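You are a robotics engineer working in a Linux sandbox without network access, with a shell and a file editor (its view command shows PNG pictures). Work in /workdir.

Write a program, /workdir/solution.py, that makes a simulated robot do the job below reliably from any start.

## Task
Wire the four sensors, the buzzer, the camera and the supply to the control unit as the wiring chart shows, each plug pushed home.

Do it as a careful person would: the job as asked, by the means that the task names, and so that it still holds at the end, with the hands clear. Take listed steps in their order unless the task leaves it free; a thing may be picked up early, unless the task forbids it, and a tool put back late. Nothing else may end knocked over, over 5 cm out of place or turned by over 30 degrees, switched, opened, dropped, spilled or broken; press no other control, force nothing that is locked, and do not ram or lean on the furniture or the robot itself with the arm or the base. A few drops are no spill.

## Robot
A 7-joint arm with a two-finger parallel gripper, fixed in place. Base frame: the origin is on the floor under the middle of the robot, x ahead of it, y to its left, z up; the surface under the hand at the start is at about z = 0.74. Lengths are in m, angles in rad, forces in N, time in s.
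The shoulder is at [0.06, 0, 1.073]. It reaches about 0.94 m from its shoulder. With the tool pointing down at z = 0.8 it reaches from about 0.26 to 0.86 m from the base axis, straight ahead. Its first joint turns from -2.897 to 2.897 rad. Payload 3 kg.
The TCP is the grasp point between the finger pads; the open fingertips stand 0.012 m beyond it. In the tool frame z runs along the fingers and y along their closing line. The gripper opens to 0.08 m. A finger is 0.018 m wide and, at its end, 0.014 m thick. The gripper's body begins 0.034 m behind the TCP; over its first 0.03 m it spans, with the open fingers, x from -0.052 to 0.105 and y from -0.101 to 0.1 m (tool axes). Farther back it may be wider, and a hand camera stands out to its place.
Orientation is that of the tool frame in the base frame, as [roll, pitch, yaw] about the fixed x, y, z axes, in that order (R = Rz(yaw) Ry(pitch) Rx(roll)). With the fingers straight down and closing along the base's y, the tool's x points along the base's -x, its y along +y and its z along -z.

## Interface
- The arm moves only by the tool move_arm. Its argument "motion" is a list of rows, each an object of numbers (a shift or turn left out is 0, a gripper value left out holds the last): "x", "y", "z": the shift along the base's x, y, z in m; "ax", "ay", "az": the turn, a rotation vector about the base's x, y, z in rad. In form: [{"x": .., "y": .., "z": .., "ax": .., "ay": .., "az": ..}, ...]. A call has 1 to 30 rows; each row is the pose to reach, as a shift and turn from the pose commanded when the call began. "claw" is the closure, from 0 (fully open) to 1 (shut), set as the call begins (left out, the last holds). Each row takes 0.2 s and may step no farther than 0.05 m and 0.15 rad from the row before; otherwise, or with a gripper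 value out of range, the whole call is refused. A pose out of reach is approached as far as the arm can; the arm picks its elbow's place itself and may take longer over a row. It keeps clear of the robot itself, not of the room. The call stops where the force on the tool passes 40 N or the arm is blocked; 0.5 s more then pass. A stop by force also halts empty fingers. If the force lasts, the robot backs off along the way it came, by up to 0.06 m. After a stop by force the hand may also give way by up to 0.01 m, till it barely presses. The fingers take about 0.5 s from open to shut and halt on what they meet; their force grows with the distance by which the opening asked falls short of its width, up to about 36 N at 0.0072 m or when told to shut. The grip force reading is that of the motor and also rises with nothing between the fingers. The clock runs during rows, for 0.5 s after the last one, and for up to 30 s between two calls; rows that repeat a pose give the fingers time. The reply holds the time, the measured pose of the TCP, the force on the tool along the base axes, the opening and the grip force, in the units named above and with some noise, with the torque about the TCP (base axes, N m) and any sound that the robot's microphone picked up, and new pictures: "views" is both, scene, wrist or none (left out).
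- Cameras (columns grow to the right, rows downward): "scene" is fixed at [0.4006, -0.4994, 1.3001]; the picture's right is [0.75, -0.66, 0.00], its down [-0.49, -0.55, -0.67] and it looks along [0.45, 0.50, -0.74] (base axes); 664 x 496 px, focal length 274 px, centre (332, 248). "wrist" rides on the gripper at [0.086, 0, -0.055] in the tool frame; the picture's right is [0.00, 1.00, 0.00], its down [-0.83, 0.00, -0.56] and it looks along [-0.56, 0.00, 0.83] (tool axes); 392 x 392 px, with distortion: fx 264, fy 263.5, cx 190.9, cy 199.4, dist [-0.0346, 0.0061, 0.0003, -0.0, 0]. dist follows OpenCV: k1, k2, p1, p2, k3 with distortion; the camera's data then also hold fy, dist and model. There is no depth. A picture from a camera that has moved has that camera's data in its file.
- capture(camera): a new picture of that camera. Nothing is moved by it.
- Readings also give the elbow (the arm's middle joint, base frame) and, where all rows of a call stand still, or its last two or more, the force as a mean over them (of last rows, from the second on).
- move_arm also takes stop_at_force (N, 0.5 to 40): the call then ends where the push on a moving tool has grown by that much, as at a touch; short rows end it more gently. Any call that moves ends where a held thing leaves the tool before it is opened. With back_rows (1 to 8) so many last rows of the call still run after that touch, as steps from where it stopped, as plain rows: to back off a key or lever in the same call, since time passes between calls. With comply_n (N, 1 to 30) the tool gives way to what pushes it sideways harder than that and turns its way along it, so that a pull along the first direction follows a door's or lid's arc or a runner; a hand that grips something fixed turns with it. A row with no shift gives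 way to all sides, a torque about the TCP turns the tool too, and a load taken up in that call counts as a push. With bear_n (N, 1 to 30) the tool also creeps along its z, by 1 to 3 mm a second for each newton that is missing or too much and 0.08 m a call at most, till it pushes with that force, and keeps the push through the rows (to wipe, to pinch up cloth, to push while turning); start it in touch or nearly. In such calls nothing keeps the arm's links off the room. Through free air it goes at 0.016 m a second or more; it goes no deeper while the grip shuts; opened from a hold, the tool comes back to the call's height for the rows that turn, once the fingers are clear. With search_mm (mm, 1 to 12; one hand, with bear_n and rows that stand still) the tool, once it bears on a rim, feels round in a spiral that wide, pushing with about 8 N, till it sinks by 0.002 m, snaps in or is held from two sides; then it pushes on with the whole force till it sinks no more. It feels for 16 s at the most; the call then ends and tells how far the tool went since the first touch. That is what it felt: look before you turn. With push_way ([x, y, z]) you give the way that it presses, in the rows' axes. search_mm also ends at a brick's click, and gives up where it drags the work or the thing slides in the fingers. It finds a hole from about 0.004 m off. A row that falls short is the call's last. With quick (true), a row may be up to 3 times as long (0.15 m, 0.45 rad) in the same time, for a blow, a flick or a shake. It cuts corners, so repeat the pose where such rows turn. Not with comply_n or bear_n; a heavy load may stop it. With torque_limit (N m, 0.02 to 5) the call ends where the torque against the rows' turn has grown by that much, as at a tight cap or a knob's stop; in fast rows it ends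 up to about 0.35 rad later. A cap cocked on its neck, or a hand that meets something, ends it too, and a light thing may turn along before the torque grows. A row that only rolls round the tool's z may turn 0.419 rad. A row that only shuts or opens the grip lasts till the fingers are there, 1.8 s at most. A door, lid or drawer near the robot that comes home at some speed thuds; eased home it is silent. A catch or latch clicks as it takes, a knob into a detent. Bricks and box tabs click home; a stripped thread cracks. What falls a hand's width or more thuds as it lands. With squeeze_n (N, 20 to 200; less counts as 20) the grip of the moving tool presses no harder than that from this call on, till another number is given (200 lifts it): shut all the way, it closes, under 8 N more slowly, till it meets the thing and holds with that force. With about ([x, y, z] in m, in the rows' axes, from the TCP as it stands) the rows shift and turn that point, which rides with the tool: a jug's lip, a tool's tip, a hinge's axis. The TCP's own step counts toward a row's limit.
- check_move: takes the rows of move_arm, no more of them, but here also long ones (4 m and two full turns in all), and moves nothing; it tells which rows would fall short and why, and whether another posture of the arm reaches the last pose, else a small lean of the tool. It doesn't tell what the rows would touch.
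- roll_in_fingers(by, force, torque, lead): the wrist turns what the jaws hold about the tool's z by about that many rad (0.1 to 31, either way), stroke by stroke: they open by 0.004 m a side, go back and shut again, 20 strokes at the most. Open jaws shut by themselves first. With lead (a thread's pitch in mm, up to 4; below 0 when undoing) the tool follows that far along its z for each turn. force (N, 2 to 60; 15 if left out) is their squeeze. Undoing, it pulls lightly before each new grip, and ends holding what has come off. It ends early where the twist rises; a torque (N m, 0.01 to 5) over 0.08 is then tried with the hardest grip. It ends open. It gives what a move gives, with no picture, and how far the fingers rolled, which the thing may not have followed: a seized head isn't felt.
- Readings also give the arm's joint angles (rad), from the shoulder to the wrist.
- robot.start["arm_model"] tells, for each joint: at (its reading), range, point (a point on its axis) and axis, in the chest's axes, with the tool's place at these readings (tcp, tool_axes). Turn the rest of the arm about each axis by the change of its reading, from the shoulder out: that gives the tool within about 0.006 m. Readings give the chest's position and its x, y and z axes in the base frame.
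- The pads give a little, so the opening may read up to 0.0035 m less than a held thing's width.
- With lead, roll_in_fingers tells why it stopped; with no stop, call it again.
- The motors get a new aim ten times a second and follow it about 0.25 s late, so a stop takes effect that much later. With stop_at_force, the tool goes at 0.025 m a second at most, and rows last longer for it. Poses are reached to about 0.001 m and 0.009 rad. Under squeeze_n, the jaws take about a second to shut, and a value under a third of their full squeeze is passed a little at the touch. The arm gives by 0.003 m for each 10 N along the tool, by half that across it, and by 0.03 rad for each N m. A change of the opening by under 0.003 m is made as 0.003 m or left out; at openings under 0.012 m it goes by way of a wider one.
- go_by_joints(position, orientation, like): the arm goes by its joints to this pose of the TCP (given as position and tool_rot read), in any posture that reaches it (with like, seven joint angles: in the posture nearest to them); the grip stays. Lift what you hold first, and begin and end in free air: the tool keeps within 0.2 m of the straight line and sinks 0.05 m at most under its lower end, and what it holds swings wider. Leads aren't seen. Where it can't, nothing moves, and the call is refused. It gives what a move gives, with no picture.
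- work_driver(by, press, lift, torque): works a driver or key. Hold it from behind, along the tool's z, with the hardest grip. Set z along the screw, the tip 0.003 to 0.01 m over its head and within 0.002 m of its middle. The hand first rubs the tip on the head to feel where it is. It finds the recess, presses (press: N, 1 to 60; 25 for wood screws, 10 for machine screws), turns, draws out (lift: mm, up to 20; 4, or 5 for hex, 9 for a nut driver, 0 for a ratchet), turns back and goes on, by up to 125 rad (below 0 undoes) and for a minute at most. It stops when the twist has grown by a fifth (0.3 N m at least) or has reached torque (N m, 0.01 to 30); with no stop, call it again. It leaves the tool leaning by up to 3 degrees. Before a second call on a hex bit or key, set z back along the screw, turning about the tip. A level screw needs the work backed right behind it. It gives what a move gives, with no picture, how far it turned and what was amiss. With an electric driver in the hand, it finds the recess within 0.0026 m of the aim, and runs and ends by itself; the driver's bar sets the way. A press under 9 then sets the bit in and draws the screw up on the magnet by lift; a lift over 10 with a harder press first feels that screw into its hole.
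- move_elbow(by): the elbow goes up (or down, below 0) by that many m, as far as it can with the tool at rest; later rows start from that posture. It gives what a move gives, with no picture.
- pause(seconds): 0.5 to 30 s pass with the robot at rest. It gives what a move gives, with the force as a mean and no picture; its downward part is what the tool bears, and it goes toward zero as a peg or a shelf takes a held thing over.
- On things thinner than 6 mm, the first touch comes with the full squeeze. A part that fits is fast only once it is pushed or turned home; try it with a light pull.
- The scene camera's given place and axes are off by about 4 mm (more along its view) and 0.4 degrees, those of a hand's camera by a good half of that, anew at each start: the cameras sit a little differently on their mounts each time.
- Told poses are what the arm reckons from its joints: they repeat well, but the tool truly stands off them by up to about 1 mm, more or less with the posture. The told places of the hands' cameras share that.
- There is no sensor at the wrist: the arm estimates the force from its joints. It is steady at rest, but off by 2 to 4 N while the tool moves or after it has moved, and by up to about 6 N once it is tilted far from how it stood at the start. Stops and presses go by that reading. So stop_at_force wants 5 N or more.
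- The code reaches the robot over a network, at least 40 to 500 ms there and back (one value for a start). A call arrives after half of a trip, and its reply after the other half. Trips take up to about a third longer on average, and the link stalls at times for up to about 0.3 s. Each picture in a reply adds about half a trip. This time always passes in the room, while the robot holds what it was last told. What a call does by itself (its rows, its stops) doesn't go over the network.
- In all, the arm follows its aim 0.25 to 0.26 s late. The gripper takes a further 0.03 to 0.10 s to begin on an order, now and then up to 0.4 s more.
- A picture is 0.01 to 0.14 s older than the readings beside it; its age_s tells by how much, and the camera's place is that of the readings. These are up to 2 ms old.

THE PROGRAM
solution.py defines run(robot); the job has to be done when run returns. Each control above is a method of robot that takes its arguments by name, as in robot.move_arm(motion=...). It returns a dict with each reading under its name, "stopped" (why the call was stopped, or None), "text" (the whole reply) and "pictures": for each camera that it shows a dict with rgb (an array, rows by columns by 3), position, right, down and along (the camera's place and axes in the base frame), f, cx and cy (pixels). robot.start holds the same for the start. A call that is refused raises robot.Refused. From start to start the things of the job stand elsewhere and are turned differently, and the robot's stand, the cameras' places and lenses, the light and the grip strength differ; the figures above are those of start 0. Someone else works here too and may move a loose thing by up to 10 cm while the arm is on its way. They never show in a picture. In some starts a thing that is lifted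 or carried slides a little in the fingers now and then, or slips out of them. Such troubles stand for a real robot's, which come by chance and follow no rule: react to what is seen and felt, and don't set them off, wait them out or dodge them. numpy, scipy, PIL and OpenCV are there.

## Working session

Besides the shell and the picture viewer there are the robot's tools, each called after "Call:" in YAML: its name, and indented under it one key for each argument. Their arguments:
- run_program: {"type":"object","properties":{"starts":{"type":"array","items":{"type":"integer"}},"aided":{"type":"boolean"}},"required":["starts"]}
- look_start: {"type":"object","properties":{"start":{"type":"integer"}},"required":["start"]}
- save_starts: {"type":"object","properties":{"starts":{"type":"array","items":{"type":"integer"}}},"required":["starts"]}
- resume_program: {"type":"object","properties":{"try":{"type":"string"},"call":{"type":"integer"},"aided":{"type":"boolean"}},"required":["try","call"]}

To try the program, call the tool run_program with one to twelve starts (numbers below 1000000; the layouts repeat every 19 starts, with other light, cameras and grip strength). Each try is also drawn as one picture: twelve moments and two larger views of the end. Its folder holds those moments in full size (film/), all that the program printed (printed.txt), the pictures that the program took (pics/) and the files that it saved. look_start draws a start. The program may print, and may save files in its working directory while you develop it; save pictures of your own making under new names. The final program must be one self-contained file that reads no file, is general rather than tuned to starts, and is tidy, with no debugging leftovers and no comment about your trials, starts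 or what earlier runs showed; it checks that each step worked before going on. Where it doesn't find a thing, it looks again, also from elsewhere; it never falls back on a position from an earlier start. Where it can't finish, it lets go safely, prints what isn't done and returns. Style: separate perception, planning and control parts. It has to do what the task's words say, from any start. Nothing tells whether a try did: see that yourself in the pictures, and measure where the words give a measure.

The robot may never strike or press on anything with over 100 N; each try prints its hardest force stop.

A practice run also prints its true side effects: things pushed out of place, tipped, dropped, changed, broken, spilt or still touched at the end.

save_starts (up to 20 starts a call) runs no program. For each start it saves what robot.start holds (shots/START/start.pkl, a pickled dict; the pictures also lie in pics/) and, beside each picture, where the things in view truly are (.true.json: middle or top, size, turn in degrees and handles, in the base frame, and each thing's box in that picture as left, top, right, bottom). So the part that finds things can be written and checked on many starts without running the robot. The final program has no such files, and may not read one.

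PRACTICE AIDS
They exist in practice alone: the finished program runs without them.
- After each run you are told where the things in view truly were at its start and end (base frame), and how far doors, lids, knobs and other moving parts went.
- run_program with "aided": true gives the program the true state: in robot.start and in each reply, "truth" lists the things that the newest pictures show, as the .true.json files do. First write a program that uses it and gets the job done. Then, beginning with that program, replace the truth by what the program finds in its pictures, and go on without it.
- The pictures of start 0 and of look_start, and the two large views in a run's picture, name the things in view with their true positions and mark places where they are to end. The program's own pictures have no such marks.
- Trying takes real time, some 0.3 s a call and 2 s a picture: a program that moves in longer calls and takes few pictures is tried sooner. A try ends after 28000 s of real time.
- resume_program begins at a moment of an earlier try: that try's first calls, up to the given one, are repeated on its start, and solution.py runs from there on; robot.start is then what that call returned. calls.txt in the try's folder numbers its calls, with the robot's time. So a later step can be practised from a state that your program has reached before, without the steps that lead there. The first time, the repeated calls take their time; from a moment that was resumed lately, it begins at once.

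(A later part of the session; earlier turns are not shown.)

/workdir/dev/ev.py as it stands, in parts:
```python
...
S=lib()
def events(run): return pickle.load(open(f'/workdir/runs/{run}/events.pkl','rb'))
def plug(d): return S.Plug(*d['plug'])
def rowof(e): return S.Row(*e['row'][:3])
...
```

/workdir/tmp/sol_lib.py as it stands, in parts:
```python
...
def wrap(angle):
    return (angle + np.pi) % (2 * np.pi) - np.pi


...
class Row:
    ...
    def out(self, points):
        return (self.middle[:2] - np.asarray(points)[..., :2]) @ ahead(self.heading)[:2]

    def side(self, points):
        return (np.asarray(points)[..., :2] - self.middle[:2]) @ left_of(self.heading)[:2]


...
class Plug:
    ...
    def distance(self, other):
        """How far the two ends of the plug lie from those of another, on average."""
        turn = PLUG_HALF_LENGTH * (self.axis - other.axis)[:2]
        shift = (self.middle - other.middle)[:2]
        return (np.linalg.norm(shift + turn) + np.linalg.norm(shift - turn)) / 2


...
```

```bash
cd /workdir; cat parts/40_cords.py; sed -n 1,229p parts/30_plugs.py
```

```text
# ---------------------------------------------------------------------------
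# Perception: cords and whole leads
# ---------------------------------------------------------------------------

CORD_STEP = 0.005
UNTRACED = 18.0             # the cost of a run of cord that the pictures do not support


@dataclass(eq=False)
class Lead:
    """Two plugs, each with the run of the cord from its tail on. A seated plug comes first."""
    plugs: tuple
    cords: tuple
    doubt: float = 0.0      # near 1 if the second plug might as well belong to another lead

    @property
    def colour(self):
        return self.plugs[0].colour

    def cord_of(self, plug):
        return self.cords[self.plugs.index(plug)]

    def partner_of(self, plug):
        return self.plugs[1 - self.plugs.index(plug)]


class Trace:
    """Smooth curves grown from a plug's tail along cord of its colour, as they appear on the table's level."""
    BEAM = 700
    BENDS = np.radians([-26, -17, -10, -4, 0, 4, 10, 17, 26])

    def __init__(self, sight, plug):
        self.sight, self.level = sight, sight.row.table + CORD_RADIUS
        hidden = np.max([mask for colour, mask in sight.masks.items() if colour != plug.colour], axis=0)
        misfit = (1 - sight.masks[plug.colour]) * (1 - 0.65 * np.maximum(hidden, 0.6 * (1 - sight.valid)))
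        self.misfit = cv2.GaussianBlur(misfit, (0, 0), 0.7)
        nudges = lattice([-0.0015, 0, 0.0015], [-0.0015, 0, 0.0015], [-0.15, 0, 0.15])
        self.steps = [(self.start(plug) + nudges, np.zeros(len(nudges)), None)]
        while len(self.steps) * CORD_STEP < CORD_LENGTH + 0.035:
            self.steps.append(self.grow(*self.steps[-1][:2]))

    def start(self, plug):
        """Where the cord leaves this plug and which way."""
        view = self.sight.view
        tail, beyond = view.on_level(view.project([plug.tail, plug.tail - 0.01 * plug.axis]), self.level)
        return np.r_[tail[:2], np.arctan2(*(beyond - tail)[1::-1])]

    def grow(self, ends, costs):
        """The best curves one step longer: their ends (x, y, heading), costs and parents."""
        heading = ends[:, None, 2] + self.BENDS
        run = CORD_STEP * np.stack([np.cos(heading), np.sin(heading), 0 * heading], -1)
        tips = np.c_[ends[:, :2], np.full(len(ends), self.level)][:, None] + run
        seen = np.mean([self.sight.view.sample(self.misfit, points, 0.6) for points in (tips, tips - run / 2)], axis=0)
        grown = (costs[:, None] + 1.5 * seen ** 2 + 2.0 * self.BENDS ** 2).ravel()
        states = np.dstack([tips[..., :2], heading]).reshape(-1, 3)
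        order = np.argsort(grown)
        cells = np.round(states[order] / [0.002, 0.002, 0.12]).astype(np.int64) @ [1 << 24, 1 << 12, 1]
        kept = order[np.sort(np.unique(cells, return_index=True)[1])[:self.BEAM]]
        return states[kept], grown[kept], kept // len(self.BENDS)

    def curve(self, step=int(CORD_LENGTH / CORD_STEP), index=0):
        """One of the curves; if none is named, the best of a cord's length."""
        points = []
        for ends, _, parents in self.steps[step::-1]:
            points.append([*ends[index, :2], self.level])
            index = None if parents is None else parents[index]
        return np.array(points[::-1])

    def link(self, other):
        """How badly the picture fits one cord that ends at the other plug, and that cord."""
        goal, best = self.start(other), (UNTRACED, None)
        for step in range(int((CORD_LENGTH - 0.06) / CORD_STEP), len(self.steps)):
            ends, costs, _ = self.steps[step]
            total = (costs + np.sum(((ends[:, :2] - goal[:2]) / 0.005) ** 2, axis=1)
                     + (wrap(ends[:, 2] - goal[2] - np.pi) / 0.4) ** 2
                     + ((step * CORD_STEP - CORD_LENGTH) / 0.015) ** 2)
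            if total.min() < best[0]:
                best = (total.min(), self.curve(step, total.argmin()))
        return best


def nearest_sights(sights, point):
    return sorted(sights, key=lambda sight: abs(sight.row.side(sight.view.place) - sight.row.side(point)))


def join(plugs, traces, i, j):
    """The cost of taking two plugs for one lead, going by the cord, and that lead."""
    links = [trace.link(plugs[j]) for trace in traces[i]]
    links += [(cost, cord[::-1]) for cost, cord in (trace.link(plugs[i]) for trace in traces[j]) if cord is not None]
    cost, cord = min(links, key=lambda link: link[0])
    cords = (traces[i][0].curve(), traces[j][0].curve()) if cord is None else (cord, cord[::-1])
    return cost, Lead((plugs[i], plugs[j]), cords)


def with_unseen_plug(plug, cord):
    """The lead of a lone plug, with a second plug supposed at the far end of its cord."""
    heading = np.arctan2(*(cord[-1] - cord[-3])[1::-1])
    middle = cord[-1] + PLUG_HALF_LENGTH * ahead(heading) + (BODY_HALF_WIDTH - CORD_RADIUS) * UP
    return Lead((plug, Plug(plug.colour, middle, heading, score=0.0)), (cord, cord[::-1]))


def surprise(lead, earlier):
    """How far the lead differs from the most similar one of the last look, or else from one with its ends together."""
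    def moved(plug, before):
        return min(plug.distance(before) / 0.02, 1.0)

    return min([3.0 * sum(map(moved, lead.plugs, ends)) for other in earlier for ends in (other.plugs, other.plugs[::-1])],
               default=3.0 * float(ramp(Plug.distance(*lead.plugs), 0.06, 0.09)))


def find_leads(sights, colour, count, anchors, earlier):
    """Up to `count` leads of this colour. `anchors` are the seated plugs whose partners are loose."""
    plugs = [*anchors, *loose_plugs(sights, colour)[:2 * count - len(anchors) + 2]]
    traces = [[Trace(sight, plug) for sight in nearest_sights(sights, plug.middle)[:2]] for plug in plugs]
    options = {(i, j): join(plugs, traces, i, j) for i, j in itertools.combinations(range(len(plugs)), 2)
               if j >= len(anchors)}
    options.update({(i, i): (UNTRACED - 4, with_unseen_plug(plug, traces[i][0].curve())) for i, plug in enumerate(plugs)})
    costs = {key: cost + surprise(lead, earlier) + sum(np.clip(40 * (0.62 - plug.score), -6, 8) for plug in lead.plugs)
             for key, (cost, lead) in options.items()}

    @functools.lru_cache(None)
    def match(free, wanted, banned=None):
        if not wanted or not free:
            return 2.0 * UNTRACED * wanted, ()
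        first = min(free)
        ways = [] if first < len(anchors) else [match(free - {first}, wanted, banned)]
        for key in [(first, other) for other in free if (first, other) in costs and (first, other) != banned]:
            cost, rest = match(free - set(key), wanted - 1, banned)
            ways.append((cost + costs[key], (key, *rest)))
        return min(ways, default=(np.inf, ()))

    everything = frozenset(range(len(plugs)))
    total, keys = match(everything, count)
    return [replace(options[key][1], doubt=float(np.exp((total - match(everything, count, key)[0]) / 3))) for key in keys]


def crossings(first, second):
    """The indices of those pieces of the first curve that cross the second."""
    def straddles(a, b):
        run, offset = np.diff(a, axis=0)[:, None], b[None] - a[:-1, None]
        sign = np.sign(run[..., 0] * offset[..., 1] - run[..., 1] * offset[..., 0])
        return sign[:, 1:] != sign[:, :-1]

    return np.flatnonzero((straddles(first, second) & straddles(second, first).T).any(1))


def lies_on(sights, upper, lower):
    """Whether one lead lies on another: a coloured cord is interrupted where it passes underneath."""
    shown, other = (upper, lower) if lower.colour == 'black' else (lower, upper)
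    if shown.colour == 'black':
        return False
    cord = shown.cords[0]
    for k in crossings(cord, other.cords[0]):
        sight = nearest_sights(sights, shown.plugs[0].middle)[0]
        piece = cord[max(k - 3, 0):k + 5]
        if sight.row.out(piece).max() > TABLE_EDGE - 0.01:
            continue
        glow = sight.view.sample(sight.masks[shown.colour] * sight.view.rgb.max(2), np.linspace(piece[:-1], piece[1:], 5))
        if (glow.min() < 0.55 * glow.max()) == (shown is lower):
            return True
    return False


def locate_cord(sights, colour, point, heading):
    """Where close views agree on a piece of cord near this point, and how well they support it."""
    shifts = lattice(np.arange(-0.012, 0.0121, 0.001), np.arange(0, 0.031, 0.002))
    places = point + shifts[:, :1] * left_of(heading) + shifts[:, 1:] * UP
    pieces = places[:, None] + np.linspace(-0.008, 0.008, 7)[:, None] * ahead(heading)
    support = np.min([sight.view.sample(np.maximum(sight.masks[colour], 0.7 * (1 - sight.valid)), pieces, 0.7).mean(1)
                      for sight in sights], axis=0)
    best = np.argmax(support - 25 * np.abs(shifts[:, 0]) - 12 * shifts[:, 1])
    return places[best], support[best]

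# ---------------------------------------------------------------------------
# Perception: plugs
# ---------------------------------------------------------------------------

@dataclass(eq=False)
class Plug:
    colour: str
    middle: np.ndarray
    heading: float          # the way its pin points
    pitch: float = 0.0      # positive with the pin raised
    score: float = 1.0

    @property
    def axis(self):
        return np.cos(self.pitch) * ahead(self.heading) + np.sin(self.pitch) * UP

    @property
    def tail(self):
        return self.middle - PLUG_HALF_LENGTH * self.axis

    def points(self, local):
        """Points given as (along the pin, to the left, up) in the base frame."""
        return place_points(np.r_[self.middle, self.heading, self.pitch][None], local)[0]

    def distance(self, other):
        """How far the two ends of the plug lie from those of another, on average."""
        turn = PLUG_HALF_LENGTH * (self.axis - other.axis)[:2]
        shift = (self.middle - other.middle)[:2]
        return (np.linalg.norm(shift + turn) + np.linalg.norm(shift - turn)) / 2


def seated_plug(row, name, colour, gap=0.0):
    return Plug(colour, row.point(BODY_HALF_LENGTH + gap, row.sides[name], SOCKET_HEIGHT), row.heading)


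def place_points(poses, local):
    """Local points for each pose (x, y, z, heading, pitch): an array of poses by points by 3."""
    heading, pitch = poses[:, 3], poses[:, 4]
    flat = np.stack([np.cos(heading), np.sin(heading), 0 * heading], -1)
    left = np.stack([-np.sin(heading), np.cos(heading), 0 * heading], -1)
    cos, sin = np.cos(pitch)[:, None], np.sin(pitch)[:, None]
    frames = np.stack([cos * flat + sin * UP, left, cos * UP - sin * flat], 1)
    return poses[:, None, :3] + np.asarray(local, float) @ frames


def lattice(*ranges):
    return np.stack(np.meshgrid(*ranges, indexing='ij'), -1).reshape(-1, len(ranges))


def ramp(values, low, high):
    return np.clip((values - low) / (high - low), 0, 1).astype(np.float32)


class Sight:
    """A view from above with the fingers wide open, sorted into the colours of the leads."""

    def __init__(self, view, row, seated=()):
        self.view, self.row = view, row
        rows, columns = view.rgb.shape[:2]
        pixels = np.dstack(np.meshgrid(np.arange(columns), np.arange(rows)))
        on_table = view.on_level(pixels, row.table)
        self.scale = (view.place[2] - row.table) / view.matrix[0, 0]
        slope = (pixels - view.matrix[:2, 2]) / view.matrix[0, 0]
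        fingers = (slope[..., 1] > 0.24) & (np.abs(slope[..., 0]) > 0.3)
        out = row.out(on_table)
        self.valid = (~fingers & (out > 0.003)).astype(np.float32)
        for plug in seated:
            self.valid *= 1 - self.silhouette(plug)
        rgb = cv2.GaussianBlur(view.rgb.astype(np.float32), (0, 0), 0.6)
        rgb /= np.median(rgb[~fingers & (out > 0.03) & (out < 0.3)], axis=0) + 1
        red, green, blue = rgb.transpose(2, 0, 1)
        total = red + green + blue + 0.3
        self.masks = {'red': ramp((red - np.maximum(green, blue)) / total, 0.10, 0.26),
                      'yellow': ramp((np.minimum(red, green) - blue) / total, 0.07, 0.17),
                      'blue': ramp((blue - np.maximum(red, 0.8 * green)) / total, 0.05, 0.15)}
        coloured = np.max(list(self.masks.values()), axis=0)
        value = np.maximum(rgb.max(2), coloured)
        width = int(0.045 / self.scale) | 1
        bare = cv2.morphologyEx(cv2.GaussianBlur(np.minimum(value * (1 - coloured), 1.25), (0, 0), 1.5),
                                cv2.MORPH_CLOSE, np.ones((width, width), np.uint8))
        shade = value / np.maximum(cv2.blur(bare, (width // 2, width // 2)), 0.15)
        level = np.log(value + 0.08)
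        # Black plastic may shine as light as the table and shadows may be dark, but only things have
        # sharp edges: `edge` is +1 on the dark side of one, -1 on its light side and 0 where it is smooth.
        edge = np.tanh((cv2.GaussianBlur(level, (0, 0), 0.003 / self.scale) - level) / 0.1)
        self.outlines = {colour: (2 * mask - 1) * self.valid for colour, mask in self.masks.items()}
        self.outlines['black'] = (edge * (1 - coloured) - coloured) * self.valid
        self.faces = {colour: mask * self.valid for colour, mask in self.masks.items()}
        self.masks = dict(self.faces, black=ramp(shade, 0.72, 0.5) * ramp(edge, 0.0, 0.6) * self.valid)
        self.faces['black'] = ramp(shade, 1.0, 0.7) * (1 - coloured) * self.valid
        self.metal = ramp(-edge, 0.2, 0.9) * ramp(shade, 0.6, 1.1) * (1 - coloured) * self.valid
        # Beside a coloured thing a mere shadow would pass for black, so there the colours are left out.
        plain = cv2.GaussianBlur(np.dstack([level, np.ones_like(level)]) * (1.001 - coloured[..., None]),
                                 (0, 0), 0.003 / self.scale)
        black = self.masks['black'] * ramp(plain[..., 0] / plain[..., 1] - level, 0.05, 0.14)
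        self.things = np.max([1 - self.valid, coloured, black], axis=0)

    def silhouette(self, plug, margin=0.001):
        image = np.zeros(self.view.rgb.shape[:2], np.uint8)
        for half_length, half_width in ((BODY_HALF_LENGTH, BODY_HALF_WIDTH), (PLUG_HALF_LENGTH, 0.003)):
            corners = lattice([-1, 1], [-1, 1], [-1, 1]) * (np.array([half_length, half_width, half_width]) + margin)
            corners = plug.points(corners)
            if ((corners - self.view.place) @ self.view.axes[2]).min() > 0.05:
                cv2.fillConvexPoly(image, cv2.convexHull(np.round(self.view.project(corners)).astype(np.int32)), 1)
        return image.astype(np.float32)

    def share_seen(self, plug):
        points = plug.points(np.vstack([1.3 * RIM_POINTS, SLEEVE_POINTS, PIN_POINTS]))
        return float(self.view.sample(self.valid, points[None]).mean())


# Points on the model of a plug, as (along the pin, to the left, up).
RIM_POINTS = np.vstack([lattice(np.linspace(-0.0115, 0.0115, 7), [-BODY_HALF_WIDTH, BODY_HALF_WIDTH], [0]),
                        lattice([-BODY_HALF_LENGTH, BODY_HALF_LENGTH], [-0.0056, -0.0046, 0.0046, 0.0056], [0])])
RIM_NORMALS = np.sign(RIM_POINTS) * (np.abs(RIM_POINTS) == [BODY_HALF_LENGTH, BODY_HALF_WIDTH, 1])
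FACE_POINTS = lattice([-0.011, -0.0055, 0, 0.0055, 0.011], [-0.0045, 0, 0.0045], [BODY_HALF_WIDTH])
SLEEVE_POINTS = np.array([[-0.018, -0.0018, 0], [-0.018, 0.0018, 0], [-0.020, -0.0014, 0],
                          [-0.020, 0.0014, 0], [-0.022, 0, 0], [-0.0245, 0, 0]])
PIN_POINTS = np.array([[0.0195, 0, 0.001], [0.021, 0, 0.001], [0.0225, 0, 0.001]])


def plug_score(sight, colour, poses):
    """How well the picture shows a plug at each pose: near 1 for a free one, under 0.5 for none."""
    def mean(image, points):
        return sight.view.sample(image, points).mean(1)

    edges = place_points(poses, RIM_POINTS)
    normals = place_points(poses, RIM_NORMALS) - poses[:, None, :3]
    faces_camera = np.einsum('pkd,pkd->pk', normals, sight.view.place - edges) > 0
    edges[..., 2] += np.where(faces_camera, -0.0065, 0.0065)
    inside = mean(sight.outlines[colour], edges - 0.0009 * normals)
    outside = mean(sight.outlines[colour], edges + 0.0017 * normals)
    return (0.28 * (inside - outside) + 0.14 * mean(sight.faces[colour], place_points(poses, FACE_POINTS))
            + 0.16 * mean(sight.masks['black'], place_points(poses, SLEEVE_POINTS))
            + 0.14 * mean(sight.metal, place_points(poses, PIN_POINTS)))


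def climb(sights, plug, steps, spatial):
    """The pose near this one that fits the pictures best; height and pitch vary only if `spatial`."""
    pose, score = np.r_[plug.middle, plug.heading, plug.pitch], 0.0
    flat_z = sights[0].row.table + BODY_HALF_WIDTH
    free = [-1, 0, 1] if spatial else [0]
    moves = lattice([-1, 0, 1], [-1, 0, 1], free, [-1, 0, 1], free) * [1, 1, 1, 35, 35]
    for step in steps:
        for _ in range(6):
            poses = pose + step * moves
            scores = np.mean([plug_score(sight, plug.colour, poses) for sight in sights], axis=0)
            sunk = np.maximum(flat_z - poses[:, 2] + BODY_HALF_LENGTH * np.abs(np.sin(poses[:, 4])), 0)
            merit = scores - 20 * sunk - 3 * np.abs(poses[:, 2] - flat_z) - 0.05 * np.abs(poses[:, 4])
            best = int(np.argmax(merit - 1e-6 * np.abs(moves).sum(1)))
            pose, score = poses[best], scores[best]
            if not moves[best].any():
                break
    return Plug(plug.colour, pose[:3], wrap(pose[3]), pose[4], float(score))


def fit_plug(sights, plug):
    """The plug as the pictures show it: flat on the table, unless several views clearly tell otherwise."""
    level = replace(plug, middle=np.r_[plug.middle[:2], sights[0].row.table + BODY_HALF_WIDTH], pitch=0.0)
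    flat = climb(sights, level, (0.002, 0.001, 0.0005), False)
    if len(sights) < 2:
        return flat
    raised = climb(sights, plug, (0.002, 0.001, 0.0005), True)
    if raised.score < flat.score + 0.07:
        return flat
    if raised.pitch < 0:        # its cord lifts its tail, so it stands on its front edge
        raised.pitch = min(raised.pitch, -min((raised.middle[2] - flat.middle[2]) / BODY_HALF_LENGTH, 0.21))
    return raised


def overlap(first, second):
    """The share of one plug's body that lies within the other's, seen from above."""
    offset = first.points(FACE_POINTS) - second.middle
    return np.mean((np.abs(offset @ ahead(second.heading)) < BODY_HALF_LENGTH)
                   & (np.abs(offset @ left_of(second.heading)) < BODY_HALF_WIDTH))


def distinct(plugs):
    kept = []
    for plug in sorted(plugs, key=lambda plug: -plug.score):
        if all(overlap(plug, other) < 0.25 for other in kept if other.colour == plug.colour):
            kept.append(plug)
    return kept


def plug_candidates(sight, colour, count):
    """Rough poses of plugs, from their top, sleeve and pin in a flat map of the table."""
    row, pitch = sight.row, 0.0015
    reach = 0.8 * (sight.view.place[2] - row.table)
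    grid = row.point(np.arange(0.37, -0.03, -pitch)[:, None, None],
                     row.side(sight.view.place) + np.arange(-reach, reach, pitch)[None, :, None], BODY_HALF_WIDTH)
    top = grid + BODY_HALF_WIDTH * UP
    face = sight.view.sample(sight.faces[colour], top)
    layers = [(sight.view.sample(sight.outlines[colour], top), RIM_POINTS - 0.0007 * RIM_NORMALS, 0.35),
              (face, FACE_POINTS, 0.25), (sight.view.sample(sight.masks['black'], grid), SLEEVE_POINTS, 0.22),
              (cv2.dilate(sight.view.sample(sight.metal, grid), np.ones((2, 2), np.uint8)), PIN_POINTS, 0.18)]
    edged = cv2.blur(sight.view.sample(sight.masks[colour], top), (13, 13))
    cells = np.flatnonzero((cv2.blur(face, (7, 7)) > 0.4) & (edged > 0.2))
    turns = np.radians(np.arange(0, 360, 10))
    scores = np.zeros((len(turns), len(cells)), np.float32)
    for layer, points, weight in layers:
        offsets = np.round(place_points(np.c_[np.zeros((len(turns), 3)), turns, 0 * turns], points) / pitch)
        for score, shifts in zip(scores, offsets.astype(int) @ [face.shape[1], 1, 0]):
            score += weight * layer.take(cells + shifts[:, None], mode='clip').mean(0)
    best, heading = np.zeros((2,) + face.shape)
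    best.flat[cells], heading.flat[cells] = scores.max(0), row.heading + turns[scores.argmax(0)]
    peaks = np.argwhere((best == ndimage.maximum_filter(best, 5)) & (best > 0.5))
    peaks = sorted(map(tuple, peaks), key=lambda peak: -best[peak])[:count]
    return [Plug(colour, grid[peak], heading[peak]) for peak in peaks]


def loose_plugs(sights, colour):
    """What may be loose plugs of this colour, the clearest first, each fitted to the views that show it best."""
    guesses = [climb([sight], guess, (0.0015, 0.0007), False) for sight in sights
               for guess in plug_candidates(sight, colour, 30 if colour == 'black' else 6)]
    found = []
    for guess in distinct([guess for guess in guesses if guess.score > 0.46]):
        shares = [sight.share_seen(guess) for sight in sights]
        found.append(fit_plug([sight for sight, share in zip(sights, shares) if share > max(shares) - 0.05], guess))
    return distinct([plug for plug in found if plug.score > 0.45])


def clutter(sights, plug, points):
    """How surely something other than the plug fills each of these points: no view shows it empty."""
    points = points.reshape(-1, points.shape[-2], 3)
    filled = np.min([sight.view.sample(sight.things, points, 1.0) for sight in sights], axis=0)
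    own = np.min([sight.view.sample(sight.silhouette(plug, 0.002), points) for sight in sights], axis=0)
    return filled * (1 - own)
```

```bash
cd /workdir; sed -n 1,30p dev/ev.py; cat dev/edit.py; cat > dev/t18.py <<'E'
import sys; sys.path.insert(0,'/workdir/dev')
from ev import *
import glob
for run in sorted(glob.glob('runs/%s_start*'%sys.argv[1])):
    E=events(run[5:])
    for k,e in enumerate(E):
        for n,c in e['notes']:
            if n!='curve': continue
            nxt=[x for x in E[k+1:] if 'leads' in x]
            if not nxt: continue
            row=rowof(e); P=[plug(p) for L in nxt[0]['leads'] for p in L[0]]
            col=[plug(v['plug']).colour for x in E[k:] for m,v in x['notes'] if m=='close'][0]
            h=np.arctan2(*(c[0]-c[1])[1::-1]); p=min([q for q in P if q.colour==col],key=lambda q:q.distance(S.Plug(col,c[0],h)))
            d=p.middle-c[0]; sg=np.sign(row.side(c[0])-row.side(c[-1]))
            print(run[5:],k,col,'plan %.0f,%.0f h%.0f'%(1000*row.out(c[0]),1000*row.side(c[0]),np.degrees(S.wrap(h-row.heading))),'dout %.0f dside(away) %.0f dh(out) %.0f'%(1000*(row.out(p.middle)-row.out(c[0])),1000*sg*(row.side(p.middle)-row.side(c[0])),sg*np.degrees(S.wrap(p.heading-h))),'s%.2f'%p.score)
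E
python3 dev/t18.py 016
```

```text
import sys; sys.path.insert(0,'/workdir/dev')
from util import *; from draw import draw
S=lib()
def events(run): return pickle.load(open(f'/workdir/runs/{run}/events.pkl','rb'))
def plug(d): return S.Plug(*d['plug'])
def rowof(e): return S.Row(*e['row'][:3])
def sights(e,seated=True):
    row=rowof(e); return [S.Sight(S.View(p,e['row'][3]),row,[plug(d) for d in e['seated']] if seated else []) for p in e['pics']]
def truth(e): return [S.Plug(t['name'].split()[0],np.array(t['centre']),np.radians(t['yaw']+90),np.radians(90-t['tilt'])) for t in (e['truth'] or []) if 'plug' in t['name']]
if __name__=='__main__':
    # usage: ev.py scale cols run:ev[,ev] ...
    sc,cols=float(sys.argv[1]),int(sys.argv[2]); ims=[]
    for a in sys.argv[3:]:
        run,ks=a.split(':'); E=events(run)
        for k in ks.split(','):
            k,_,sub=k.partition('.'); e=E[int(k)]; row=rowof(e)
            V=[S.View(p,e['row'][3]) for p in e['pics']]
            if e['kind']=='overhead': V.sort(key=lambda v:-row.side(v.place))
            P=[plug(v['plug']) for t,v in e['notes'] if t=='close']
            ims+=[draw(S,v,P,sc,label=f'{run[-7:]} {k}.{i}') for i,v in enumerate(V) if not sub or str(i) in sub]
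    sheet(ims,cols)
def sub(path, old, new):
    s=open(path).read(); assert s.count(old)==1,(path,old,s.count(old)); open(path,'w').write(s.replace(old,new))
def between(path, start, end, new):
    s=open(path).read(); a=s.index(start); b=s.index(end,a) if end else len(s); open(path,'w').write(s[:a]+new+s[b:])
016_start12 1 red plan 150,-414 h-69 dout 51 dside(away) -9 dh(out) 7 s0.70
016_start18 1 black plan 170,258 h48 dout 25 dside(away) 8 dh(out) 25 s0.82
016_start18 3 yellow plan 190,-356 h-69 dout -13 dside(away) -15 dh(out) 14 s0.70
016_start30 1 yellow plan 130,83 h77 dout 24 dside(away) -6 dh(out) -5 s0.71
016_start31 1 black plan 190,356 h69 dout -13 dside(away) -16 dh(out) 15 s0.80
016_start35 1 blue plan 190,-298 h-64 dout 31 dside(away) -70 dh(out) 20 s0.82
016_start42 1 blue plan 170,-318 h-66 dout -2 dside(away) -10 dh(out) 17 s0.75
016_start47 2 yellow plan 110,83 h74 dout 4 dside(away) -30 dh(out) -6 s0.51
016_start49 1 yellow plan 110,83 h74 dout 24 dside(away) -5 dh(out) -8 s0.71
016_start50 1 black plan 130,-10 h-65 dout 12 dside(away) -22 dh(out) 5 s0.64
016_start50 3 black plan 190,374 h64 dout -9 dside(away) 5 dh(out) 11 s0.69
016_start54 1 blue plan 190,-298 h-64 dout 27 dside(away) -12 dh(out) -10 s0.68
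```

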